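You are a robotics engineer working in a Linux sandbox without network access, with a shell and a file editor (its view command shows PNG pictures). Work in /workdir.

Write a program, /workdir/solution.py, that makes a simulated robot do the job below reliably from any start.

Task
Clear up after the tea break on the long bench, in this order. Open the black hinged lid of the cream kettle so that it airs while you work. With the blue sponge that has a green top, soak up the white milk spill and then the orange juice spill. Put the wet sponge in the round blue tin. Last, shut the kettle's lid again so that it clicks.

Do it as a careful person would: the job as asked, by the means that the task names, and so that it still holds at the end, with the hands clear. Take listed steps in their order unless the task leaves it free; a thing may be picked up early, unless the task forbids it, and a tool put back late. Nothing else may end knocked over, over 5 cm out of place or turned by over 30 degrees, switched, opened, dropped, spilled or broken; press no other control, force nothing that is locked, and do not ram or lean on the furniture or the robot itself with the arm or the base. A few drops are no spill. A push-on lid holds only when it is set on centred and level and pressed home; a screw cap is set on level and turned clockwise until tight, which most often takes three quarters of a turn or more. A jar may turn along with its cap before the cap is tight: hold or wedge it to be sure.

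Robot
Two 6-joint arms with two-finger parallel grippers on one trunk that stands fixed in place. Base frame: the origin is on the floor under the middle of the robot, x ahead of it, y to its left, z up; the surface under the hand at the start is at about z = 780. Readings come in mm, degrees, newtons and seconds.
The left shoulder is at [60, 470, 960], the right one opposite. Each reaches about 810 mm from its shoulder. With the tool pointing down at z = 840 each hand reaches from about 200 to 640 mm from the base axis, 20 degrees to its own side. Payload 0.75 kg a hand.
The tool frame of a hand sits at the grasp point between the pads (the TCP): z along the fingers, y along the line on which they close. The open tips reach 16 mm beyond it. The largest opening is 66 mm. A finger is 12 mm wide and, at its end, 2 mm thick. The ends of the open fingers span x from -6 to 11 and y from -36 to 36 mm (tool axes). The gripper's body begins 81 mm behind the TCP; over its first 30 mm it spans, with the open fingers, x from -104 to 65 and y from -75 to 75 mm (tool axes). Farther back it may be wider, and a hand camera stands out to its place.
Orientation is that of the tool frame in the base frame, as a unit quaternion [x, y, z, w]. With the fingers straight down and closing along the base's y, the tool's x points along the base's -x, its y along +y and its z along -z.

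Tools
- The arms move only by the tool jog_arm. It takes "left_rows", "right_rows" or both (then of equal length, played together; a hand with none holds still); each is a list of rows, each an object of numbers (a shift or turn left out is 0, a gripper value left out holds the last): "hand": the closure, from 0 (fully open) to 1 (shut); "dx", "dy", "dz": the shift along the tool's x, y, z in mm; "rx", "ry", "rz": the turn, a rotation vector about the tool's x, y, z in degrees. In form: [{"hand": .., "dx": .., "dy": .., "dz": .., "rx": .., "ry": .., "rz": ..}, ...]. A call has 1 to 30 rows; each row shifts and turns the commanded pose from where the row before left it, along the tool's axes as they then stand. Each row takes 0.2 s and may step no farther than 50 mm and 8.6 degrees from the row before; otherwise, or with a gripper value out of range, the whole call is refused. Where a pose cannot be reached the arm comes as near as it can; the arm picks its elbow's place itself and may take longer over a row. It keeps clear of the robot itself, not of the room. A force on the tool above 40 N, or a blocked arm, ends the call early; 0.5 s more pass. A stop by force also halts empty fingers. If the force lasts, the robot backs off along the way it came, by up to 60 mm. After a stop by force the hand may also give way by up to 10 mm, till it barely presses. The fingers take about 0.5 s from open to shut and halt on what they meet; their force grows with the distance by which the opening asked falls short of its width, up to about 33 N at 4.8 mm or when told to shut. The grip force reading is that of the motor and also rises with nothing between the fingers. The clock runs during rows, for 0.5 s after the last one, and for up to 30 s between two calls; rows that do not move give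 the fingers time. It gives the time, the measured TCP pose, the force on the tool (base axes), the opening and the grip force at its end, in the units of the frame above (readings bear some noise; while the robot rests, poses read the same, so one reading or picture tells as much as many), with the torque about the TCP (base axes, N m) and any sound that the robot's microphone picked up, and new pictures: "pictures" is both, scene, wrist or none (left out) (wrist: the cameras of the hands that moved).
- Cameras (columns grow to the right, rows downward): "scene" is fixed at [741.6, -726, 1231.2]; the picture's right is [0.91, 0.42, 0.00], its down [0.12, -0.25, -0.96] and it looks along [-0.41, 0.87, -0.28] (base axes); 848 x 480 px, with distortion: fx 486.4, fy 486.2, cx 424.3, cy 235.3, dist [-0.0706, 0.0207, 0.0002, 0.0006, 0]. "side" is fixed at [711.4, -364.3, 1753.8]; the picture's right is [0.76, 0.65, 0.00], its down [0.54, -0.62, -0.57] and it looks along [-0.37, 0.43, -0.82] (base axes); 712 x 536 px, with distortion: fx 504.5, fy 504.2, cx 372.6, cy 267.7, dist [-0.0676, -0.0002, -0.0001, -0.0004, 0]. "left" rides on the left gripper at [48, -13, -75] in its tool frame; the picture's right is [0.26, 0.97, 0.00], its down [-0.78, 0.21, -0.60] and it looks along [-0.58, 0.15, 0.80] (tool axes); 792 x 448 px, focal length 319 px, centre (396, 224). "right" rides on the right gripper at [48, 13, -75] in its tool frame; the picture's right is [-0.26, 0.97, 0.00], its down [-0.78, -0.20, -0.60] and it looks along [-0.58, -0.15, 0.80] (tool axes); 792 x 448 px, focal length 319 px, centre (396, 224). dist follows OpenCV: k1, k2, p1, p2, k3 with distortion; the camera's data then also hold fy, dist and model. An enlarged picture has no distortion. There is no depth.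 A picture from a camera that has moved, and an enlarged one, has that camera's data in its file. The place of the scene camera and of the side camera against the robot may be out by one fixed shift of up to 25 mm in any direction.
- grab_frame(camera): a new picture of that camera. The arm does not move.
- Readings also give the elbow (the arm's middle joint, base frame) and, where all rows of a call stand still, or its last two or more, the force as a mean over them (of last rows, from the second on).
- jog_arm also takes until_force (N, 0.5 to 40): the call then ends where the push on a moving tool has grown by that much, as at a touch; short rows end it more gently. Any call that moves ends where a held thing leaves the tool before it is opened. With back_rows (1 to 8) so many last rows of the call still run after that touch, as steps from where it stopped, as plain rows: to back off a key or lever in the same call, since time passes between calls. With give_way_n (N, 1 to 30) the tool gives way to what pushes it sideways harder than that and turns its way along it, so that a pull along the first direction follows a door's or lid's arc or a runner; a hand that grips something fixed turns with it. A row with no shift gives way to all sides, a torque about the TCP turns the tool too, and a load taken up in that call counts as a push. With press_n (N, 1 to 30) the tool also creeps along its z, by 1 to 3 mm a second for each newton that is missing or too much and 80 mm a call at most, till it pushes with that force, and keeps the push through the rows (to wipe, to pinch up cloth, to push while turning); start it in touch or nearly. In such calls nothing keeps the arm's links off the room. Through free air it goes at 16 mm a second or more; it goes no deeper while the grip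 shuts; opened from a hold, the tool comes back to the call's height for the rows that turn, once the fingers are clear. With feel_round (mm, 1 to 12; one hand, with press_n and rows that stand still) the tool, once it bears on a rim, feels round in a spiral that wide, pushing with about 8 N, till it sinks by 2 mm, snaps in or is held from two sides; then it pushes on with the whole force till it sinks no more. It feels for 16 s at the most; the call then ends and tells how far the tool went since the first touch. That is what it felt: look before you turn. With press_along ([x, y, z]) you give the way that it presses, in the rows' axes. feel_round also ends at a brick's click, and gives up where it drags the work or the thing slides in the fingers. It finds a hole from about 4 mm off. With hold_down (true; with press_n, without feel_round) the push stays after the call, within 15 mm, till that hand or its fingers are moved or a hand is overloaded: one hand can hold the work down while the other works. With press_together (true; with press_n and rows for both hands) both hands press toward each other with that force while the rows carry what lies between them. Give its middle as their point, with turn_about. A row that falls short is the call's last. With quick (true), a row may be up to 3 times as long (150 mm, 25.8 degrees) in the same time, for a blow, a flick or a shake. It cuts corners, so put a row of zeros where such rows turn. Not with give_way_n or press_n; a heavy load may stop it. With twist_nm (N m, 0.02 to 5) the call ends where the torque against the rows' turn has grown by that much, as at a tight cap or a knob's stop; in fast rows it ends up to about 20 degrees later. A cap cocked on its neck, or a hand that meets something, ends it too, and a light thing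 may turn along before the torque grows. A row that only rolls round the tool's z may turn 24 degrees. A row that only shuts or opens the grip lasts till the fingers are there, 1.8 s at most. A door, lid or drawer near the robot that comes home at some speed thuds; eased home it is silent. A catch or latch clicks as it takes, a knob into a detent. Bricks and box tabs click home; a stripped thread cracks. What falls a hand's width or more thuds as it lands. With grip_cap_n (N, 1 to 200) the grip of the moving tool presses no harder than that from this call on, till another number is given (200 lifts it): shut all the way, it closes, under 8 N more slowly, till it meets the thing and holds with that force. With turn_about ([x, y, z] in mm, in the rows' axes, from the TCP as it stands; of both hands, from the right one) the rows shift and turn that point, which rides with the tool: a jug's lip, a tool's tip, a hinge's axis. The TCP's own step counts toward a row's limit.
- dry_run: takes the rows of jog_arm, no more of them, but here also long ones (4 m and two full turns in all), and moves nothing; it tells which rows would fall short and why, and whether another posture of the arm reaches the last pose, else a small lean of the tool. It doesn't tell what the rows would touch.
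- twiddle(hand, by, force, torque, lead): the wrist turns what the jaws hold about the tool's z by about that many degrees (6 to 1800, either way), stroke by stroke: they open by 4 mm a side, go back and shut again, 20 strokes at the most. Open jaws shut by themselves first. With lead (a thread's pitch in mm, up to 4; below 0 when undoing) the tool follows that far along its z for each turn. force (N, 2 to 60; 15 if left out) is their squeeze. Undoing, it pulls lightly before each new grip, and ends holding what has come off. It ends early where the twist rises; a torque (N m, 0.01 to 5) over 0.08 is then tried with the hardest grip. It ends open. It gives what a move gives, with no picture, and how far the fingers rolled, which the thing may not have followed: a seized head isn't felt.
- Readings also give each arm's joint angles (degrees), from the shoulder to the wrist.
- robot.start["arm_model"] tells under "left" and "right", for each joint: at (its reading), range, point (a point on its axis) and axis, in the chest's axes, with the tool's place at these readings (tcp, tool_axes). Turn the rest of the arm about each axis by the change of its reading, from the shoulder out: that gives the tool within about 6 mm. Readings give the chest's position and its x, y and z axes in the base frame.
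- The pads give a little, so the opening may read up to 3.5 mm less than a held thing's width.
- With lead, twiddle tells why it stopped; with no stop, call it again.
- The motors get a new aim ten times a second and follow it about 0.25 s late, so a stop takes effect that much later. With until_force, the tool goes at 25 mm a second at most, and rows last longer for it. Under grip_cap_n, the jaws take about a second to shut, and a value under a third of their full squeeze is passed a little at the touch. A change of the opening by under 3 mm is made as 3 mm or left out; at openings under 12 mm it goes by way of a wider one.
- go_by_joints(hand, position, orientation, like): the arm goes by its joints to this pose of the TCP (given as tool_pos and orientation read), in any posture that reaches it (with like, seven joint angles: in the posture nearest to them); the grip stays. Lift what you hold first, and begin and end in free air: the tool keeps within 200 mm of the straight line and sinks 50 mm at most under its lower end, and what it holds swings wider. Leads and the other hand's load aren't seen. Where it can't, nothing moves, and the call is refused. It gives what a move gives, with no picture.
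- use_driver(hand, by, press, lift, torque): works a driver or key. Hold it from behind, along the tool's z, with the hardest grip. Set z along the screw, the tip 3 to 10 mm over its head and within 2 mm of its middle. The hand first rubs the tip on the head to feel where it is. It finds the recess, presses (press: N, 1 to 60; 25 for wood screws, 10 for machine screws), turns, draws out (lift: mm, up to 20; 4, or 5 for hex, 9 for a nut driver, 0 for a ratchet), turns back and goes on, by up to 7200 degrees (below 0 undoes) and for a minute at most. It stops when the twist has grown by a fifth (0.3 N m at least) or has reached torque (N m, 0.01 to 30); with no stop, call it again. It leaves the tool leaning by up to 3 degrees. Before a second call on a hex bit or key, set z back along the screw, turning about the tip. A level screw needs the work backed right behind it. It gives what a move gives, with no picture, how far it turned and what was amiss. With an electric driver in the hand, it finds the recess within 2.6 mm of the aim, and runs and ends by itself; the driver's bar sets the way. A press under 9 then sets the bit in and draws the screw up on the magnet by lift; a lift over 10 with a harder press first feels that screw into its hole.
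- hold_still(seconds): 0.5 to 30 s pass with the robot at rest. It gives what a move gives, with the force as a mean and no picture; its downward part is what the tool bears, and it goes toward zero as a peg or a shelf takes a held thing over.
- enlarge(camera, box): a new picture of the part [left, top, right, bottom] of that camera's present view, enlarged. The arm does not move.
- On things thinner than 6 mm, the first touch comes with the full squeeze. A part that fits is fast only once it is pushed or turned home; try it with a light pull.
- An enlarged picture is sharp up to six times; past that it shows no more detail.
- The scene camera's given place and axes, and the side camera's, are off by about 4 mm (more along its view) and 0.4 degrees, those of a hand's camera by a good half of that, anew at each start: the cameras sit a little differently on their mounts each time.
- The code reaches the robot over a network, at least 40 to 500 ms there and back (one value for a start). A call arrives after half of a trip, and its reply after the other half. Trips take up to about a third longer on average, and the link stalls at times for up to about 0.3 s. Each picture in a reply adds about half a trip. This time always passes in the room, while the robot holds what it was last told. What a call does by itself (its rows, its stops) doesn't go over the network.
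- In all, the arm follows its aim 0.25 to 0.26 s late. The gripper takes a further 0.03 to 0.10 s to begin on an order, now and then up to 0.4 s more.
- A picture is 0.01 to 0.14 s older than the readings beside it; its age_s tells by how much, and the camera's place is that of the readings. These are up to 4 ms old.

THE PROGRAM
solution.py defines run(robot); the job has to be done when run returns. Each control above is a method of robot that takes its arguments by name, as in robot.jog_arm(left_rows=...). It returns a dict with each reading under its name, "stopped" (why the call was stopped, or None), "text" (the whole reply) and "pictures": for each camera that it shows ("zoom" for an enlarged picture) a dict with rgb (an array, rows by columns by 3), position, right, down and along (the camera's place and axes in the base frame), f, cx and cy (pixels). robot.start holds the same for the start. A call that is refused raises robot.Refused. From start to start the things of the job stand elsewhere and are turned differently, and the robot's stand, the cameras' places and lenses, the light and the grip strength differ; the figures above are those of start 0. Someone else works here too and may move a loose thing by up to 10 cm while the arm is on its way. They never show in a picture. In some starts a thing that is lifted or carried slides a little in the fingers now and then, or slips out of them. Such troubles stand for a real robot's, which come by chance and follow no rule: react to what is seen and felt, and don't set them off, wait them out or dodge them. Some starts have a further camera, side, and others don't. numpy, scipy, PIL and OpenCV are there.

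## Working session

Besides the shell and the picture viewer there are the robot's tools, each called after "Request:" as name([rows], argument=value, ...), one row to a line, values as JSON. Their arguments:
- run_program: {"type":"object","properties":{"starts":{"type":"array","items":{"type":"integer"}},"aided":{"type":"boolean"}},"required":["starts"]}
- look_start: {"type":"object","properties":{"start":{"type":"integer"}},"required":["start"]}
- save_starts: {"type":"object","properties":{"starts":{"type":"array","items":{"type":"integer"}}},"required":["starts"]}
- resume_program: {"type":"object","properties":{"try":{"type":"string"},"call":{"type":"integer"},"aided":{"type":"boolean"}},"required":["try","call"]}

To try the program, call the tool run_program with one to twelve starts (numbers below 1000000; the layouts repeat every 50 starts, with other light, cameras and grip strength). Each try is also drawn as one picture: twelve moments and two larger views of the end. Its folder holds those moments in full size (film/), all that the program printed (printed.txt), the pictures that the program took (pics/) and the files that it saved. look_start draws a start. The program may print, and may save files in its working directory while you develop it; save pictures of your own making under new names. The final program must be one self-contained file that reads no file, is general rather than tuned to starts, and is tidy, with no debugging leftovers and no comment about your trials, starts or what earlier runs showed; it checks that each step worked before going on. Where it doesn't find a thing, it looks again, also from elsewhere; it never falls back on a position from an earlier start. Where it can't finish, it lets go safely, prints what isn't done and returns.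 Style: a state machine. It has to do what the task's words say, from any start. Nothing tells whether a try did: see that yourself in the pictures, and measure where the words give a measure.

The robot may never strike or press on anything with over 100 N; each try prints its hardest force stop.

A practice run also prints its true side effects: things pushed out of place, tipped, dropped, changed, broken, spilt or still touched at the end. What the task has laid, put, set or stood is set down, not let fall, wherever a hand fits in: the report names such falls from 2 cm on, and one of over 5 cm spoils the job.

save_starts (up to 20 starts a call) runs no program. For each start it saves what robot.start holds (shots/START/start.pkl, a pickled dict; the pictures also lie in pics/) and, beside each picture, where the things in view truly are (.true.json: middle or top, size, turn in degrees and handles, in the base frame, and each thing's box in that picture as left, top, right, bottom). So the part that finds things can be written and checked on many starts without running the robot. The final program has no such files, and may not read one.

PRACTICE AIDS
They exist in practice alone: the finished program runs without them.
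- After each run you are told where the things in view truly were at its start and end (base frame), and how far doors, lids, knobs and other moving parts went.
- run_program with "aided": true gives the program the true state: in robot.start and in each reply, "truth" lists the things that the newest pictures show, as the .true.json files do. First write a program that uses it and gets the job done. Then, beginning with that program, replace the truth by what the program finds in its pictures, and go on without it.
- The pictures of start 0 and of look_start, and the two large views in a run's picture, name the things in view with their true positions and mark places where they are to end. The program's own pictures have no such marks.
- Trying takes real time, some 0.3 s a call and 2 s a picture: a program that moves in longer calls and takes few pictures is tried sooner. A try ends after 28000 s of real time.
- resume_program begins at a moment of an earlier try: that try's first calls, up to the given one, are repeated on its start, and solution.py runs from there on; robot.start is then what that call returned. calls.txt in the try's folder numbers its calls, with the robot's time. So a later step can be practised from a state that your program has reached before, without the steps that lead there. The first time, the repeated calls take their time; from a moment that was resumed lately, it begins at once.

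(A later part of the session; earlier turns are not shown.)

View /workdir/v/a.png

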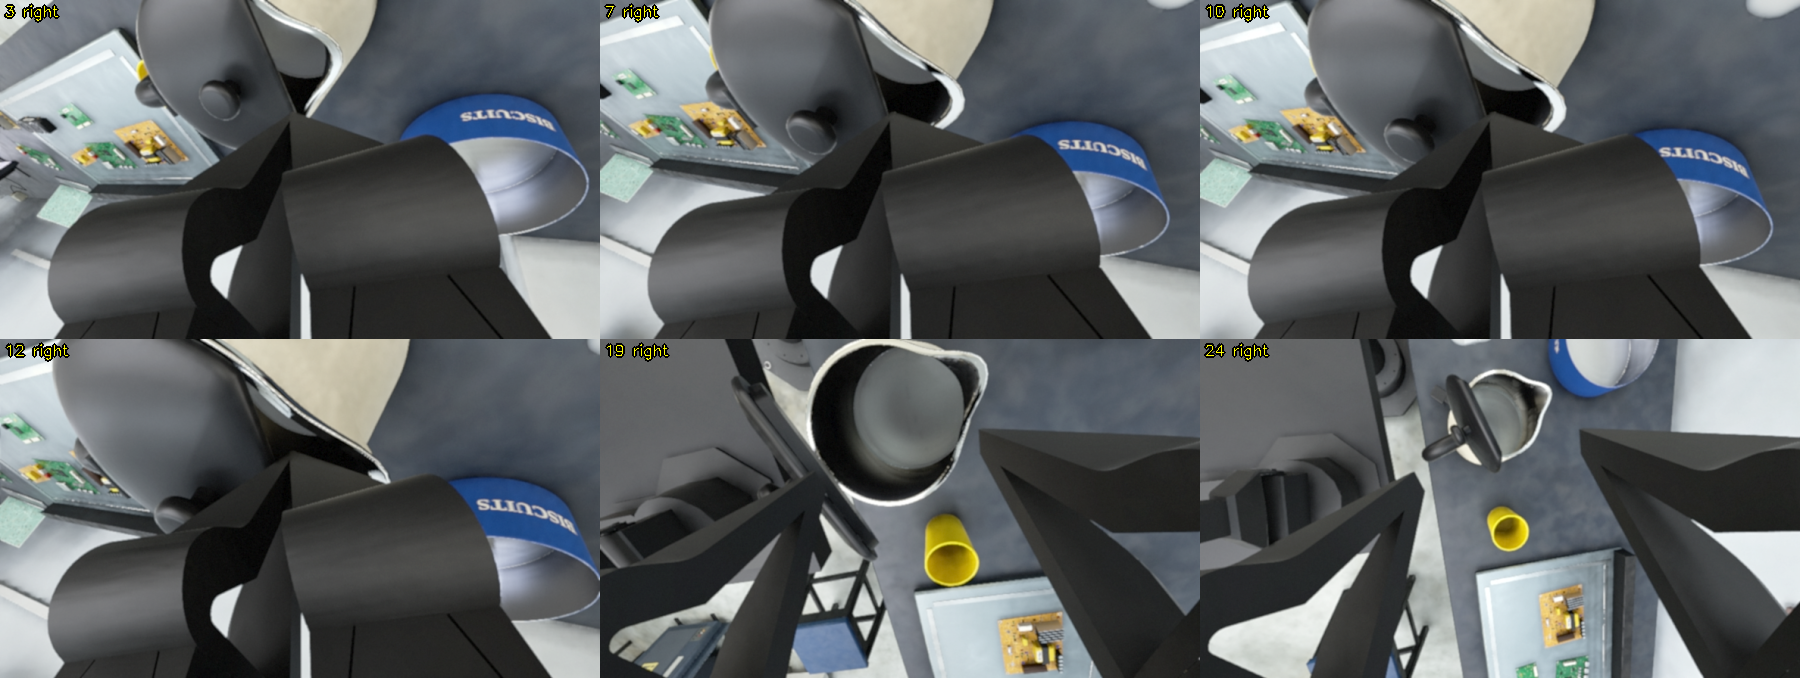

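```bash
cd /workdir && ls && wc -l src/* && cat src/a_head.py src/b_kin.py src/c_view.py
```

```text
__pycache__
an1.py
an2.py
an3.py
an4.py
an5.py
an6.py
armview.py
build.sh
dat.py
dev
devlib.py
ed.py
exp
gm.py
kcal.py
kd.py
kfits.pkl
lagdat.py
lib.py
lib0.py
m13.pkl
mk.sh
mont.py
pics
pr.sh
runs
shots
solution.py
src
start0
summ.py
sv.py
t1.py
t10.py
t11.py
t12.py
t13.py
t14.py
t2.py
t3.py
t4.py
t5.py
t6.py
t7.py
t8.py
t9.py
v
   79 src/a_head.py
   79 src/b_kin.py
  129 src/c_view.py
  184 src/d_fit.py
   94 src/e_kettle.py
   55 src/f_sponge.py
   97 src/g_tin.py
  136 src/h_room.py
  113 src/i_arm.py
   90 src/j_grasp.py
  526 src/m_job.py
 1582 total
from collections import Counter
from copy import copy
from itertools import product

import cv2
import numpy as np
from scipy.ndimage import gaussian_filter, map_coordinates
from scipy.optimize import least_squares
from scipy.spatial.transform import Rotation

BENCH = 780.0
UP = np.array([0.0, 0.0, 1.0])
DOWN = np.diag([-1.0, 1.0, -1.0])
RANDOM = np.random.default_rng(0)


class Trouble(Exception):
    """A step could not be carried out as planned."""


# ---------------------------------------------------------------- geometry

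def turn(x=0.0, y=0.0, z=0.0):
    """Rotation matrix of a rotation vector in degrees."""
    return Rotation.from_rotvec([x, y, z], degrees=True).as_matrix()


def turn_vector(matrix):
    return Rotation.from_matrix(matrix).as_rotvec(degrees=True)


def unit(v):
    return v / (np.linalg.norm(v, axis=-1, keepdims=True) + 1e-9)


def bearing(v):
    return np.degrees(np.arctan2(v[1], v[0]))


def wrapped(angle, period=360.0):
    return (angle + period / 2) % period - period / 2


def tool_axes(heading, pitch=0.0):
    """Fingers down, then swung toward the heading by pitch; the camera looks toward the heading."""
    return turn(z=heading) @ turn(y=-pitch) @ DOWN


def ring(radius, z, count=72, x=0.0):
    a = np.linspace(0, 2 * np.pi, count, endpoint=False)
    return np.c_[x + radius * np.cos(a), radius * np.sin(a), np.full(count, float(z))]


def rings(profile, count=72, x=0.0):
    return np.vstack([ring(radius, z, count, x) for radius, z in profile])


def arc(radius, z, half_angle, count):
    a = np.radians(np.linspace(-half_angle, half_angle, count))
    return np.c_[radius * np.cos(a), radius * np.sin(a), np.full(count, float(z))]


def bench_grid(step):
    """Points of the bench in front of the robot."""
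    x, y = np.meshgrid(np.arange(200, 820, step), np.arange(-650, 650, step))
    return np.c_[x.ravel(), y.ravel(), np.full(x.size, BENCH)]


def peaks(places, scores, apart, count):
    """Indices of the best scores whose places lie apart from each other."""
    scores, found = scores.copy(), []
    for _ in range(count):
        found.append(scores.argmax())
        scores[np.linalg.norm(places - places[found[-1]], axis=1) < apart] = -np.inf
    return found


def on_bench(point):
    return 200 < point[0] < 820 and abs(point[1]) < 650


# ---------------------------------------------------------------- the arms' geometry

SIDES = ("left", "right")
SHOULDERS = {"left": np.array([60.0, 470.0, 960.0]), "right": np.array([60.0, -470.0, 960.0])}
UPPER_ARM, FOREARM, HAND = np.array([60.0, 0.0, 300.0]), 300.0, 199.7
# The joint ranges in use: they keep the elbow and the wrist bent.
JOINTS_LOW = np.array([-150.0, -90.0, 27.0, -165.0, 15.0, -168.0])
JOINTS_HIGH = np.array([150.0, 65.0, 168.0, 165.0, 120.0, 168.0])
SHOULDER_UP = np.array([0.0, -1.0, 0.0, 0.0, 0.0, 0.0])
OPENING = 66.0
FINGERTIP = np.array([3.8, 0.0, 16.0])

# Balls (x, y, z, radius) that fill each link, in that link's frame.
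UPPER_ARM_BALLS = np.array([(0, 0, z, 28) for z in (150, 200, 250, 290)], float)
FOREARM_BALLS = np.array([(0, side * y, z, 23) for side in (-1, 1) for y, z in ((26, -15), (26, 20), (22, 55), (17, 90))]
                         + [(0, 0, 125, 32), (0, 0, 155, 28), (0, 0, 185, 26), (0, 0, 220, 35), (0, 0, 260, 39),
                            (0, 0, 300, 42)], float)
HAND_BALLS = np.array([(0, 0, -168, 36), (0, 0, -135, 36), (-82, 0, -118, 32), (-50, 0, -130, 24), (48, 0, -75, 27)]
                      + [(x, y, -91, 23) for x in (-11, 11) for y in (-52, -26, 0, 26, 52)], float)
FINGER_BALLS = np.array([(3.8, 2, 11, 6), (3.8, 5, -3, 9), (3.8, 8, -19, 13), (4, 11, -35, 16), (9, 15, -52, 22)], float)


def hinge(axis, angles):
    """Rotation matrices about a coordinate axis, for an array of angles."""
    c, s = np.cos(np.radians(angles)), np.sin(np.radians(angles))
    i, j = (axis + 1) % 3, (axis + 2) % 3
    matrix = np.zeros(np.shape(angles) + (3, 3))
    matrix[..., axis, axis], matrix[..., i, i], matrix[..., j, j] = 1, c, c
    matrix[..., i, j], matrix[..., j, i] = -s, s
    return matrix


def placed(points, position, axes):
    """Points of a frame, in the base frame; position and axes may be stacks."""
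    return position[..., None, :] + points @ np.swapaxes(axes, -1, -2)


def links(side, joints):
    """Position and axes of the upper arm, the forearm and the tool."""
    q = np.moveaxis(joints, -1, 0)
    upper = hinge(2, q[0]) @ hinge(1, q[1])
    fore = upper @ hinge(1, q[2])
    tool = fore @ hinge(2, q[3]) @ hinge(1, q[4]) @ hinge(2, q[5])
    elbow = SHOULDERS[side] + upper @ UPPER_ARM
    return (SHOULDERS[side], upper), (elbow, fore), (elbow + FOREARM * fore[..., 2] + HAND * tool[..., 2], tool)


def pose_of(side, joints):
    return links(side, joints)[2]


def joints_for(side, position, axes):
    """Joint angles of tool poses; for a pose that is too far, the elbow comes out straight."""
    wrist = position - HAND * axes[..., 2] - SHOULDERS[side]
    upper, span = np.linalg.norm(UPPER_ARM), np.linalg.norm(wrist, axis=-1)
    crank = np.arctan2(UPPER_ARM[0], UPPER_ARM[2])
    at_shoulder = np.arccos(np.clip((upper ** 2 + span ** 2 - FOREARM ** 2) / (2 * upper * span), -1, 1))
    at_elbow = np.arccos(np.clip((upper ** 2 + FOREARM ** 2 - span ** 2) / (2 * upper * FOREARM), -1, 1))
    yaw, lift, bend = np.degrees([np.arctan2(wrist[..., 1], wrist[..., 0]),
                                  np.arccos(wrist[..., 2] / span) - at_shoulder - crank, np.pi - at_elbow + crank])
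    m = np.swapaxes(hinge(2, yaw) @ hinge(1, lift + bend), -1, -2) @ axes
    twist, pitch, roll = np.degrees([np.arctan2(m[..., 1, 2], m[..., 0, 2]), np.arccos(np.clip(m[..., 2, 2], -1, 1)),
                                     np.arctan2(m[..., 2, 1], -m[..., 2, 0])])
    return np.stack(np.broadcast_arrays(yaw, lift, bend, twist, pitch, roll), -1)


def joint_room(joints):
    """Degrees left to the nearest end of a range; below zero the pose is out of reach."""
    return np.minimum(joints - JOINTS_LOW, JOINTS_HIGH - joints).min(-1)


def arm_balls(side, joints, gap, load=()):
    """Centres and radii of the balls of an arm and of what it carries."""
    finger = FINGER_BALLS + [0, gap / 2, 0, 0]
    parts = UPPER_ARM_BALLS, FOREARM_BALLS, np.vstack([HAND_BALLS, finger, finger * [1, -1, 1, 1], *load])
    centres = [placed(part[:, :3], *frame) for part, frame in zip(parts, links(side, joints))]
    return np.concatenate(centres, -2), np.concatenate([part[:, 3] for part in parts])


# ---------------------------------------------------------------- hand cameras

PICTURE = (448, 792)
FOCAL = 319.4
CENTRE = np.array([395.5, 223.5])
LENS = np.array([47.75, 12.7, -75.3])
LENS_AXES = np.array([[-0.256, 0.9666, 0.0], [-0.7756, -0.2054, -0.5969], [-0.577, -0.1528, 0.8023]])
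# Sharp edges of the open fingers, as the right camera sees them (tool frame).
FINGER_EDGES = np.array([
    [[8.54, -33.35, 16], [11.27, -41.48, 2]], [[8.13, -32.49, 16], [-0.76, -32.69, 16]],
    [[-2.13, -33.18, 16], [-8.41, -34.39, -6]], [[9.10, 34.57, 16], [13.39, 42.23, -4]],
    [[8.77, 33.52, 16], [-0.50, 33.32, 16]], [[-1.87, 33.57, 16], [-5.45, 34.15, -10]]])
# Convex parts of one finger; y counts from its pad.
FINGER_PARTS = [np.array([[x, y, z] for xs, ys, z in part for x in xs for y in ys]) for part in (
    [((-1.4, 9.1), (0, 1.5), 16), ((-13, 22), (0, 28), -46), ((-13, 22), (0, 33), -58)],
    [((15, 22), (3, 28), -41), ((15, 28), (3, 30), -46), ((15, 31), (3, 32), -52), ((15, 28), (0, 36), -66)])]


class Camera:
    """A hand camera, in its tool's frame."""

    def __init__(self, side):
        self.mirror = np.array([1.0, 1.0 if side == "right" else -1.0, 1.0])
        self.axes = LENS_AXES * self.mirror * np.array([[self.mirror[1]], [1], [1]])
        self.lens = LENS * self.mirror
        self.evidence = [0.0] * len(FINGER_EDGES)
        self.pictures = 0

    def pixels(self, points, lens=None):
        q = (points - (self.lens if lens is None else lens)) @ self.axes.T
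        return CENTRE + FOCAL * q[..., :2] / np.maximum(q[..., 2:], 1.0)

    def rays(self, uv):
        uv = np.asarray(uv, float)
        return np.concatenate([(uv - CENTRE) / FOCAL, np.ones(uv.shape[:-1] + (1,))], -1) @ self.axes

    def calibrate(self, rgb):
        """Find where the lens sits on its mount from the edges of the open fingers."""
        tone = np.log(rgb.astype(np.float32) + 12)
        gx, gy = (gaussian_filter(tone, (1, 1, 0), order=o) for o in ((0, 1, 0), (1, 0, 0)))
        edges = FINGER_EDGES * self.mirror
        for i, (a, b) in enumerate(edges):
            along = unit(self.pixels(b) - self.pixels(a))
            self.evidence[i] = self.evidence[i] + np.sqrt(np.linalg.norm(gy * along[0] - gx * along[1], axis=-1))
        lens = LENS * self.mirror
        for span, step, order in ((8, 0.8, 1), (1, 0.125, 3)):
            steps = np.arange(-span, span + 0.01, step)
            tries = lens + np.stack(np.meshgrid(steps, steps, steps), -1).reshape(-1, 3)
            score = 0
            for evidence, (a, b) in zip(self.evidence, edges):
                uv = self.pixels(np.linspace(a, b, 14), tries[:, None])
                score = score + map_coordinates(evidence, [uv[..., 1], uv[..., 0]], order=order).mean(1)
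            lens = tries[np.argmax(score)]
        self.lens = lens
        self.pictures += 1

    def fingers(self, shape, gap):
        mask = np.zeros(shape[:2], np.uint8)
        for part in FINGER_PARTS:
            for side in (1, -1):
                uv = self.pixels((part + [0, gap / 2, 0]) * [1, side, 1])
                cv2.fillConvexPoly(mask, cv2.convexHull(np.int32(np.round(uv))), 1)
        return cv2.dilate(mask, np.ones((11, 11), np.uint8)) > 0


class View:
    """One picture with the hand's pose for it. A fit may find the hand tilted further, by `error` about its TCP."""

    def __init__(self, arm, rgb):
        self.arm, self.camera, self.motors = arm, arm.camera, arm.motors
        self.position, self.axes = arm.position, arm.axes
        self.rgb = gaussian_filter(rgb.astype(np.float32), (0.8, 0.8, 0))
        self.tone = np.log(self.rgb + 12)
        self.hidden = self.camera.fingers(rgb.shape, arm.gap)
        self.hidden[:3] = self.hidden[-3:] = self.hidden[:, :3] = self.hidden[:, -3:] = True
        red, green, blue = np.moveaxis(self.rgb, -1, 0)
        self.grey = self.rgb.mean(2)
        self.bright = self.grey > 2.0 * np.percentile(self.grey[~self.hidden], 35)
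        self.green = (green > 1.25 * red) & (green > 1.15 * blue) & (2 * green - red - blue > 24)
        self.blue = (blue > 1.9 * red + 8) & (blue > 1.3 * green)
        self.orange = (red > 1.2 * green) & (red > 1.5 * blue + 10) & (green < 2.7 * blue)

    def refresh(self):
        """Take up the arm's latest calibration."""
        self.position, self.axes = pose_of(self.arm.side, self.motors + self.arm.offsets)

    def behind(self, centres, radii):
        """This view less what these balls hide."""
        self.refresh()
        view, mask = copy(self), self.hidden.astype(np.uint8)
        depths = (centres - self.eye()) @ self.axes @ self.camera.axes[2]
        for uv, depth, radius in zip(self.pixels(centres), depths, radii):
            stretch = np.hypot(1, np.linalg.norm(uv - CENTRE) / FOCAL)
            if depth > radius and stretch < 2.5:
                cv2.circle(mask, np.int32(uv), int(FOCAL * stretch * radius / depth) + 2, 1, -1)
        view.hidden = mask > 0
        return view

    def eye(self, error=(0, 0, 0)):
        return self.position + turn(*error) @ self.axes @ self.camera.lens

    def pixels(self, points, error=(0, 0, 0)):
        return self.camera.pixels((points - self.position) @ (turn(*error) @ self.axes))

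    def on_level(self, uv, z):
        """Where the rays of these pixels meet the height z."""
        rays, eye = self.camera.rays(uv) @ self.axes.T, self.eye()
        return eye + rays * (z - eye[2]) / np.minimum(rays[..., 2:], -0.05)

    def at(self, image, uv):
        """Nearest pixels of an image; what lies outside the picture reads as its border."""
        height, width = self.hidden.shape
        return image[np.clip(uv[..., 1] + 0.5, 0, height - 1).astype(int),
                     np.clip(uv[..., 0] + 0.5, 0, width - 1).astype(int)]

    def shows(self, uv):
        return ~self.at(self.hidden, uv)

    def likeness(self, places, patches, error=(0, 0, 0)):
        """How well each place meets the patches: (points, mask), with the points' x axis toward the camera."""
        facing = hinge(2, bearing((self.eye(error) - places).T))
        score = 1.0
        for points, mask in patches:
            uv = self.pixels(placed(points, places, facing), error)
            shown = self.shows(uv)
            score = score * (self.at(mask, uv) & shown).sum(1) / (shown.sum(1) + 3)
        return score
```

```bash
cd /workdir && cat src/d_fit.py src/e_kettle.py
```

```text
# ---------------------------------------------------------------- fitting known shapes to edges

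BLUE_EDGE, GREEN_EDGE = unit(np.array([-1.0, 0.0, 1.0])), unit(np.array([-0.35, 1.0, -0.35]))


class Fit:
    """A shape's place as one view shows it: x, y, z of its foot, heading, the view's tilt (2), a joint angle."""

    def __init__(self, view, shape, state):
        self.view, self.shape, self.state = view, shape, np.array(state, float)
        self.match, self.count, self.information = 0.0, 0, None

    origin = property(lambda self: self.state[:3])
    heading = property(lambda self: self.state[3])
    error = property(lambda self: np.array([self.state[4], self.state[5], 0.0]))
    angle = property(lambda self: self.state[6])

    def world(self, points):
        return points @ turn(z=self.heading).T + self.origin

    def pixels(self, points):
        return self.view.pixels(self.world(points), self.error)

    def eye(self):
        return (self.view.eye(self.error) - self.origin) @ turn(z=self.heading)

    def reading(self, position, axes):
        """What the arm will read when the tool stands at this pose in the shape's frame."""
        return self.world(position), turn(*-self.error) @ turn(z=self.heading) @ axes

    def fingertip(self):
        tip = self.view.position + turn(*self.error) @ self.view.axes @ FINGERTIP
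        return (tip - self.origin) @ turn(z=self.heading)

    def outline(self, points, spacing=5.0):
        """Points along the silhouette of a convex cloud, with their outward normals in the picture."""
        uv = self.pixels(points)
        corners = cv2.convexHull(uv.astype(np.float32), returnPoints=False)[:, 0]
        corners = np.r_[corners, corners[0]]
        travel = np.r_[0, np.cumsum(np.linalg.norm(np.diff(uv[corners], axis=0), axis=1))]
        marks = np.linspace(0, travel[-1], int(np.clip(travel[-1] / spacing, 16, 200)), endpoint=False)
        index = np.minimum(np.searchsorted(travel, marks, side="right"), len(corners) - 1)
        a, b = corners[index - 1], corners[index]
        share = (marks - travel[index - 1]) / (travel[index] - travel[index - 1] + 1e-9)
        normals = unit((uv[b] - uv[a])[:, ::-1] * [1, -1])
        return points[a] + share[:, None] * (points[b] - points[a]), normals

    def curve(self, points, outward):
        """Normals in the picture of a closed curve, on the side of the given offsets."""
        uv = self.pixels(points)
        normals = unit((np.roll(uv, -1, 0) - np.roll(uv, 1, 0))[:, ::-1] * [1, -1])
        return normals * np.sign(((self.pixels(points + outward) - uv) * normals).sum(1))[:, None]

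    def edges(self, reach):
        """The shape's edges in view, each with the offset and strength of the picture's edge next to it."""
        points, normals, polarity, moving = self.shape.edges(self)
        uv = self.pixels(self.shape.posed(points, moving, self.angle))
        keep = self.view.shows(uv)
        keep[0] = True
        points, normals, polarity, moving, uv = (a[keep] for a in (points, normals, polarity, moving, uv))
        offsets = np.arange(-reach - 1, reach + 1.01, 0.5)
        probes = uv[:, None] + offsets[:, None] * normals[:, None]
        sideways = 1.5 * normals[:, None, ::-1] * [1, -1]
        tone = sum(cv2.remap(self.view.tone, (probes + k * sideways).astype(np.float32), None, cv2.INTER_LINEAR,
                             borderMode=cv2.BORDER_REPLICATE) for k in (-1, 0, 1)) / 3
        drop = (tone[:, :-4] - tone[:, 4:]) / 2
        signed = (drop * polarity[:, None]).sum(-1)
        strength = np.where(polarity.any(1)[:, None], signed, np.linalg.norm(drop, axis=-1))
        strength = np.maximum(strength, 0) * self.view.shows(probes[:, 2:-2])
        offsets = offsets[2:-2]
        peak = (strength >= np.roll(strength, 1, 1)) & (strength >= np.roll(strength, -1, 1))
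        peak[:, [0, -1]] = False
        merit = peak * strength / (strength + 0.12) * np.exp(-(offsets / reach) ** 2)
        best, rows = np.clip(merit.argmax(1), 1, len(offsets) - 2), np.arange(len(uv))
        before, top, after = (strength[rows, best + k] for k in (-1, 0, 1))
        found = offsets[best] + 0.25 * np.clip((after - before) / np.maximum(2 * top - before - after, 1e-6), -1, 1)
        weight = np.clip((top * (merit.max(1) > 0) - 0.025) / 0.06, 0, 1)
        return points, moving, normals, uv + found[:, None] * normals, found, weight

    def refine(self, reaches=(24, 18, 12, 8, 5, 3, 3), angle_spread=0.01):
        prior = np.array([*self.state[:2], BENCH, self.heading, 0, 0, self.angle])
        spread = np.array([100, 100, 6, 100, 4, 4, angle_spread])
        for reach in reaches:
            points, moving, normals, targets, found, weight = self.edges(reach)
            if weight.sum() < 15:
                return self
            scale = 0.3 + reach / 5

            def misses(state):
                uv = Fit(self.view, self.shape, state).pixels(self.shape.posed(points, moving, state[6]))
                return ((uv - targets) * normals).sum(1) / scale

            for _ in range(3):
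                miss = misses(self.state)
                slopes = np.stack([(misses(self.state + 0.01 * step) - miss) / 0.01 for step in np.eye(7)], 1)
                trust = 0.4 * weight / (1 + miss ** 2) ** 1.5
                self.information = slopes.T @ (slopes * trust[:, None]) + np.diag(spread ** -2.0)
                self.state -= np.linalg.solve(self.information, slopes.T @ (trust * miss) + (self.state - prior) / spread ** 2)
        return self.rate()

    def rate(self, reach=3, width=1.3):
        *_, found, weight = self.edges(reach)
        self.count = len(found)
        self.match = (weight * np.exp(-(found / width) ** 2 / 2)).sum() / (len(found) + 10)
        return self


def joined(parts):
    """Edge lists (points, normals, polarity, moving) as one."""
    return (np.vstack([p[0] for p in parts]), np.vstack([p[1] for p in parts]),
            np.vstack([np.tile(p[2], (len(p[0]), 1)) for p in parts]),
            np.concatenate([np.full(len(p[0]), p[3]) for p in parts]))


def best_fit(view, shape, states, angle_spread=0.01):
    """The best of the fits that begin at these states."""
    fits = [Fit(view, shape, state).refine((28, 18, 11, 7, 4)) for state in states]
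    return max(fits, key=lambda fit: fit.match).refine((8, 5, 3, 3), angle_spread)


def scattered(state, count, scale=1.0):
    """A state and others near it."""
    noise = RANDOM.normal(size=(count, 7)) * [4, 4, 3, 3, 2.5, 2.5, 0] * scale
    noise[0] = 0
    return np.asarray(state, float) + noise


class Calibration:
    """Estimates by how much each joint stands off its reading, from all sightings of things that stood still."""
    OFFSET_SPREAD = np.array([1.0, 1.0, 1.2, 2.5, 2.5, 2.5])
    FIT_SPREAD = np.array([2.0, 2.0, 1.5, 1.3, 0.6, 0.6])

    def __init__(self, arms):
        self.arms = arms
        self.sightings, self.places, self.latest = [], [], {}

    def moved(self, name):
        self.latest.pop(name, None)

    @staticmethod
    def restated(state, pose, new_pose):
        """A fit's state, had the hand stood at the new pose."""
        fitted = turn(*state[4:6]) @ pose[1]
        yaw = turn_vector(new_pose[1] @ fitted.T)[2]
        spin = turn(z=yaw)
        return np.r_[new_pose[0] + spin @ (state[:3] - pose[0]), state[3] + yaw,
                     turn_vector(spin @ fitted @ new_pose[1].T)[:2]]

    def add(self, name, fit):
        """Take in a fit, then restate it and its view with the better offsets."""
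        view, period = fit.view, fit.shape.PERIOD
        index = self.latest.get(name)
        if index is None or np.linalg.norm(self.places[index][:2] - fit.origin[:2]) > 35:
            index = self.latest[name] = len(self.places)
            self.places.append(fit.state[[0, 1, 3]])
        spread = 9 * np.linalg.inv(fit.information)[:6, :6] + np.diag(self.FIT_SPREAD ** 2)
        self.sightings.append((SIDES.index(view.arm.side), view.motors, (view.position, view.axes), fit.state.copy(),
                               index, period, np.linalg.inv(np.linalg.cholesky(spread))))
        self.solve()
        pose = view.position, view.axes
        view.refresh()
        fit.state[:6] = self.restated(fit.state, pose, (view.position, view.axes))

    def place(self, name):
        return np.r_[self.places[self.latest[name]][:2], BENCH]

    def solve(self):
        def misses(values):
            offsets, places = values[:12].reshape(2, 6), values[12:].reshape(-1, 3)
            rows = [(offsets / self.OFFSET_SPREAD).ravel()]
            for arm, motors, pose, state, index, period, weights in self.sightings:
                x, y, heading = places[index]
                miss = self.restated(state, pose, pose_of(SIDES[arm], motors + offsets[arm])) - [x, y, BENCH, heading, 0, 0]
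                miss[3] = wrapped(miss[3], period)
                rows.append(weights @ miss)
            return np.concatenate(rows)

        start = np.concatenate([self.arms[side].offsets for side in SIDES] + self.places)
        values = least_squares(misses, start, loss="soft_l1", f_scale=1.5, max_nfev=5).x
        self.places = list(values[12:].reshape(-1, 3))
        for side, offsets in zip(SIDES, values[:12].reshape(2, 6)):
            self.arms[side].offsets = offsets


# ---------------------------------------------------------------- the kettle

def spouted(radius, tip, z):
    """A ring that bulges out to the spout's tip."""
    bulge = np.exp(-(wrapped(np.arange(0, 360, 3.0)) / 18) ** 2)[:, None]
    return ring(1, 0, 120) * (radius + (tip - radius) * bulge) + UP * z


class Kettle:
    """Axis at the origin, spout toward +x, heights over the bench."""
    PERIOD = 360.0
    HINGE = np.array([-58.5, 0.0, 199.0])
    KNOB = np.array([14.5, 0.0, 222.0])
    RIM, LID_FRONT = 196.0, 42.0
    BODY = rings([(76, 11), (78, 22), (68, 90), (62.5, 165)])
    BAND, LIP = spouted(58, 77, 192), spouted(58.7, 80, 195.5)
    LID = np.minimum(rings([(57.5, 197.5), (58.5, 199), (57, 201), (46.8, 204.8), (23.4, 208.7)]), [LID_FRONT, 999, 999])
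    HEAD = rings([(8.3, 217), (11.3, 220.2), (11.3, 223.8), (8.3, 227)], 36, 13.5)
    CREAM = unit(np.array([1.0, 0.7, 0.0]))
    BODY_BALLS = np.array([(0, 0, 25, 80), (0, 0, 85, 72), (0, 0, 138, 66), (62, 0, 180, 22), (-80, 0, 172, 22),
                           (-112, 0, 165, 22), (-120, 0, 125, 22), (-116, 0, 85, 22), (-95, 0, 45, 24)]
                          + [(*point, 22) for point in ring(40, 180, 10)], float)
    LID_BALLS = np.array([(*point, 13) for point in np.minimum(ring(47, 201, 14), [30, 999, 999])]
                         + [(0, 0, 202, 18), (*KNOB, 13)], float)

    @classmethod
    def posed(cls, points, moving, angle):
        return np.where(np.reshape(moving, (-1, 1)), (points - cls.HINGE) @ turn(y=-angle).T + cls.HINGE, points)

    @classmethod
    def edges(cls, fit):
        eye = fit.eye()
        lid_eye = cls.posed(eye, True, -fit.angle)[0]

        def clear_of_lid(points):
            points = cls.posed(points, True, -fit.angle)
            share = (cls.HINGE[2] - points[:, 2]) / (lid_eye[2] - points[:, 2])
            cross = points + share[:, None] * (lid_eye - points)
            return (share < 0) | (share > 1) | (np.hypot(*cross[:, :2].T) > 58) | (cross[:, 0] > cls.LID_FRONT + 1)

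        parts = []
        points, normals = fit.outline(cls.BODY)
        cross = points + (eye - points) * ((cls.RIM - points[:, 2]) / (eye[2] - points[:, 2]))[:, None]
        beside_rim = np.hypot(*cross[:, :2].T) > 59 + 22 * np.exp(-(bearing(cross.T) / 18) ** 2)
        keep = (points[:, 2] < 160) & clear_of_lid(points) & beside_rim
        parts.append((points[keep], normals[keep], cls.CREAM, False))
        outward = unit(np.cross(np.roll(cls.BAND, -1, 0) - np.roll(cls.BAND, 1, 0), UP))
        sight = unit(eye - cls.BAND)
        flare = np.clip(np.hypot(*cls.BAND[:, :2].T) - 57, 0, None) / 30
        facing = (sight * outward).sum(1) - flare * sight[:, 2]
        keep = (facing > 0.25) & (cls.BAND[:, 0] > -50)
        parts.append((cls.BAND[keep], fit.curve(cls.BAND, UP)[keep], cls.CREAM, False))
        keep = (facing < 0) & clear_of_lid(cls.LIP)
        parts.append((cls.LIP[keep], fit.curve(cls.LIP, outward)[keep], np.zeros(3), False))
        for cloud in (cls.LID, cls.HEAD):
            points, normals = fit.outline(cls.posed(cloud, True, fit.angle), 4.0)
            keep = clear_of_lid(points) if cloud is cls.HEAD else np.ones(len(points), bool)
            parts.append((cls.posed(points, True, -fit.angle)[keep], normals[keep], np.zeros(3), True))
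        return joined(parts)

    @classmethod
    def balls(cls, origin, heading, angle):
        centres = np.vstack([cls.BODY_BALLS[:, :3], cls.posed(cls.LID_BALLS[:, :3], True, angle)])
        return placed(centres, origin, turn(z=heading)), np.r_[cls.BODY_BALLS[:, 3], cls.LID_BALLS[:, 3]]

    @classmethod
    def search(cls, view, angles):
        """The best fit anywhere on the bench: a dark top on a bright body on a dark ground."""
        flank = np.vstack([arc(radius, z, 55, 5) for radius, z in ((76, 30), (69, 85), (64, 140), (60, 180))])
        patches = (flank, view.bright), (arc(93, 0, 90, 10), ~view.bright), (rings([(22, 203), (44, 203)], 9), ~view.bright)
        places = bench_grid(10.0)
        errors = [(x, y, 0) for x in (-4, 0, 4) for y in (-4, 0, 4)]
        scores = np.array([view.likeness(places, patches, error) for error in errors])
        states = []
        for i in peaks(places, scores.max(0), 60.0, 3):
            states += [[*places[i], heading, *errors[scores[:, i].argmax()][:2], angle]
                       for heading in range(0, 360, 30) for angle in angles]
        return best_fit(view, cls, scattered(best_fit(view, cls, states).state, 10), 3.0)

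    @classmethod
    def knob_pose(cls, angle, back=0.0):
        """The grip on the knob, closing along the hinge; the hand leans over as the lid rises."""
        axes = tool_axes(180, -min(65.0, 10 + 0.7 * angle))
        return cls.posed(cls.KNOB, True, angle)[0] - (8 + back) * axes[:, 2], axes

    @classmethod
    def spout_pose(cls, facing, back=0.0, lever=0.0):
        """Fingertips in the spout, under the lid's front edge; `lever` rocks them over the spout's lip."""
        axes = turn(y=22) @ tool_axes(facing, 8)
        position = np.array([43.5, 0.0, 186.0]) - axes @ FINGERTIP - back * axes[:, 2]
        lip = np.array([69.0, 0.0, cls.RIM])
        return lip + turn(y=lever) @ (position - lip) + [lever / 4.5, 0, 0], turn(y=lever) @ axes
```

```bash
cd /workdir && cat src/f_sponge.py src/g_tin.py
```

```text
# ---------------------------------------------------------------- the sponge

def blobs(mask, least):
    """The pixels (u, v) of each connected patch, largest first."""
    count, labels, stats, _ = cv2.connectedComponentsWithStats(mask.astype(np.uint8))
    order = 1 + np.argsort(-stats[1:, cv2.CC_STAT_AREA])
    return [np.argwhere(labels == i)[:, ::-1].astype(float) for i in order[:8] if stats[i, cv2.CC_STAT_AREA] >= least]


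class Sponge:
    """The sponge lying on one of its faces: long side along x, known by the outline of its upper layer."""
    PERIOD = 180.0

    def __init__(self, size, layer, colour):
        self.size, self.colour = np.array(size), colour
        length, width, height = size
        corners = [arc(8, 0, 45, 6) @ turn(z=45 + 90 * i).T + [x * (length / 2 - 8), y * (width / 2 - 8), 0]
                   for i, (x, y) in enumerate(((1, 1), (-1, 1), (-1, -1), (1, -1)))]
        edge = np.vstack(corners)
        top = edge * [1 - 2 / length, 1 - 2 / width, 1] + height * UP
        self.layer = np.vstack([top, edge + (height - 1.5) * UP, edge + (height - layer) * UP])
        self.body = np.vstack([self.layer, edge + 1.5 * UP])

    @staticmethod
    def posed(points, moving, angle):
        return points

    def edges(self, fit):
        polarity = {"green": GREEN_EDGE, "blue": BLUE_EDGE, None: np.zeros(3)}[self.colour]
        parts = [(*fit.outline(self.layer, 3.0), polarity, False)]
        if self.colour == "green":
            points, normals = fit.outline(self.body, 4.0)
            low = points[:, 2] < self.size[2] - 12
            parts.append((points[low], normals[low], BLUE_EDGE, False))
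        return joined(parts)

    def search(self, view):
        """Fits on the patches of this face's colour."""
        colour = view.green if self.colour == "green" else view.blue | view.green
        mask = cv2.morphologyEx((colour & ~view.hidden).astype(np.uint8), cv2.MORPH_OPEN, np.ones((3, 3)))
        fits = []
        for patch in blobs(mask, 150)[:4]:
            points = view.on_level(patch, BENCH + self.size[2] - 4)
            (x, y), sides, angle = cv2.minAreaRect(points[:, :2].astype(np.float32))
            if 25 < min(sides) and max(sides) < 190 and on_bench(np.array([x, y])):
                headings = (angle, angle + 90, angle + 45, angle - 45)
                fits.append(best_fit(view, self, np.vstack([scattered([x, y, BENCH, h, 0, 0, 0], 3, 0.7) for h in headings])))
        return fits


UPRIGHT = Sponge((94.5, 64.3, 32.0), 7.0, "green")
TUMBLED = (Sponge((94.5, 64.3, 32.0), 25.0, "blue"), Sponge((94.5, 32.0, 64.3), 63.0, None),
           Sponge((64.3, 32.0, 94.5), 93.0, None))


# ---------------------------------------------------------------- the tin

class Tin:
    PERIOD = 1e-3
    RADIUS, HEIGHT, FLOOR = 97.5, 85.0, 4.0

    @staticmethod
    def posed(points, moving, angle):
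        return points

    @classmethod
    def edges(cls, fit):
        rim = ring(cls.RADIUS, cls.HEIGHT, 90)
        points, normals = fit.outline(rings([(cls.RADIUS, 1), (cls.RADIUS, cls.HEIGHT)], 120), 4.0)
        wall = points[:, 2] < cls.HEIGHT - 8
        return joined([(rim, fit.curve(rim, rim * [0.01, 0.01, 0]), np.zeros(3), False),
                       (points[wall], normals[wall], BLUE_EDGE, False)])

    @classmethod
    def balls(cls, place):
        centres = np.vstack([rings([(70, 25), (70, 60)], 16), rings([(30, 60)], 5)])
        return place + centres, np.full(len(centres), 33.0)

    @classmethod
    def search(cls, view):
        """The best fit anywhere on the bench: a blue wall round an inside that is not blue."""
        wall = np.vstack([arc(cls.RADIUS, z, 55, 7) for z in (15, 45, 72)])
        around = np.vstack([arc(cls.RADIUS + 14, 0, 80, 9), ring(cls.RADIUS - 14, cls.HEIGHT, 14)])
        places = bench_grid(6.0)
        scores = view.likeness(places, [(wall, view.blue), (around, ~view.blue)])
        return best_fit(view, cls, np.vstack([scattered([*places[i], 0, 0, 0, 0], 5) for i in peaks(places, scores, 60, 2)]))

    @classmethod
    def holds_sponge(cls, fit):
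        """Whether the sponge's colours show through the tin's mouth."""
        x, y = np.meshgrid(*[np.arange(-cls.RADIUS, cls.RADIUS, 2.0)] * 2)
        mouth = np.stack([x, y, np.full(x.shape, cls.HEIGHT)], -1)[np.hypot(x, y) < cls.RADIUS - 12]
        view = fit.view
        return view.at((view.green | view.blue) & ~view.hidden, fit.pixels(mouth)).sum() > 120


# ---------------------------------------------------------------- spills and the cabinet

def spills_in(view, name):
    """Patches of this liquid's colour with bare bench round them: their points, and whether the view shows all of them."""
    red, _, blue = np.moveaxis(view.rgb, -1, 0)
    colour = view.orange if name == "juice" else view.bright & (red < 1.2 * blue) & (blue < 1.3 * red)
    for patch in blobs(cv2.morphologyEx((colour & ~view.hidden).astype(np.uint8), cv2.MORPH_OPEN, np.ones((3, 3))), 150):
        points = view.on_level(patch, BENCH)
        middle, sides, _ = cv2.minAreaRect(points[:, :2].astype(np.float32))
        if not (on_bench(np.array(middle)) and 20 < min(sides) and max(sides) < 170):
            continue
        hull = points[cv2.convexHull(points[:, :2].astype(np.float32), returnPoints=False)[:, 0]]
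        outward = unit(hull - [*middle, BENCH])
        whole = view.shows(view.pixels(hull + 5 * outward)).all()
        bare = view.at((view.bright | view.orange | view.blue) & ~view.hidden, view.pixels(hull + 18 * outward)).mean() < 0.15
        if bare and (not whole or max(35, max(sides) / 2.2) < min(sides)):
            yield points, whole


def liquid_left(view, name, spill):
    """Points in and round a wiped spill where the liquid still shows."""
    x, y = np.meshgrid(*[np.arange(-120, 121, 2.0)] * 2)
    cells = np.stack([x, y, 0 * x], -1).reshape(-1, 3) + spill.mean(0)
    hull = cv2.convexHull(spill[:, :2].astype(np.float32))
    outside = -np.array([cv2.pointPolygonTest(hull, cell, True) for cell in cells[:, :2].tolist()])
    uv = view.pixels(cells)
    shown, grey = view.shows(uv), view.at(view.grey, uv)
    if shown[outside < 8].mean() < 0.98:
        raise Trouble(f"the place of the {name} is not in view")
    wet = view.at(view.orange, uv) if name == "juice" else grey > 1.55 * np.median(grey[shown & (outside < 45)])
    return cells[shown & wet & (outside < 22)]


def cabinet_corner(views):
    """The near corner of the black cabinet at the back left; None if no view shows it."""
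    step = 6.0
    x, y = np.meshgrid(np.arange(250, 800, step), np.arange(-50, 750, step), indexing="ij")
    cells = np.stack([x, y, np.full(x.shape, BENCH)], -1)
    black, bare = np.zeros(x.shape, bool), np.zeros(x.shape, bool)
    for view in views:
        uv = view.pixels(cells)
        shown = view.shows(uv) & (np.linalg.norm(cells - view.eye(), axis=-1) < 800)
        if shown.sum() > 500:
            grey = view.at(view.grey, uv)
            dark = grey < 0.5 * np.percentile(view.grey[~view.hidden & ~view.bright], 65)
            black |= shown & dark
            bare |= shown & ~dark
    votes = (black & ~bare) * 1.0 - bare
    window = np.ones((int(130 / step),) * 2)
    score = cv2.filter2D(votes, -1, window, anchor=(0, 0), borderType=cv2.BORDER_CONSTANT)
    around = cv2.filter2D(black * ~bare * 1.0, -1, np.ones((2 * len(window),) * 2), borderType=cv2.BORDER_CONSTANT)
    inside = cv2.filter2D(black * ~bare * 1.0, -1, window, anchor=(0, 0), borderType=cv2.BORDER_CONSTANT)
    best = np.unravel_index((score - (around - inside)).argmax(), x.shape)
    return cells[best][:2] if score[best] > 0.25 * window.size else None
```

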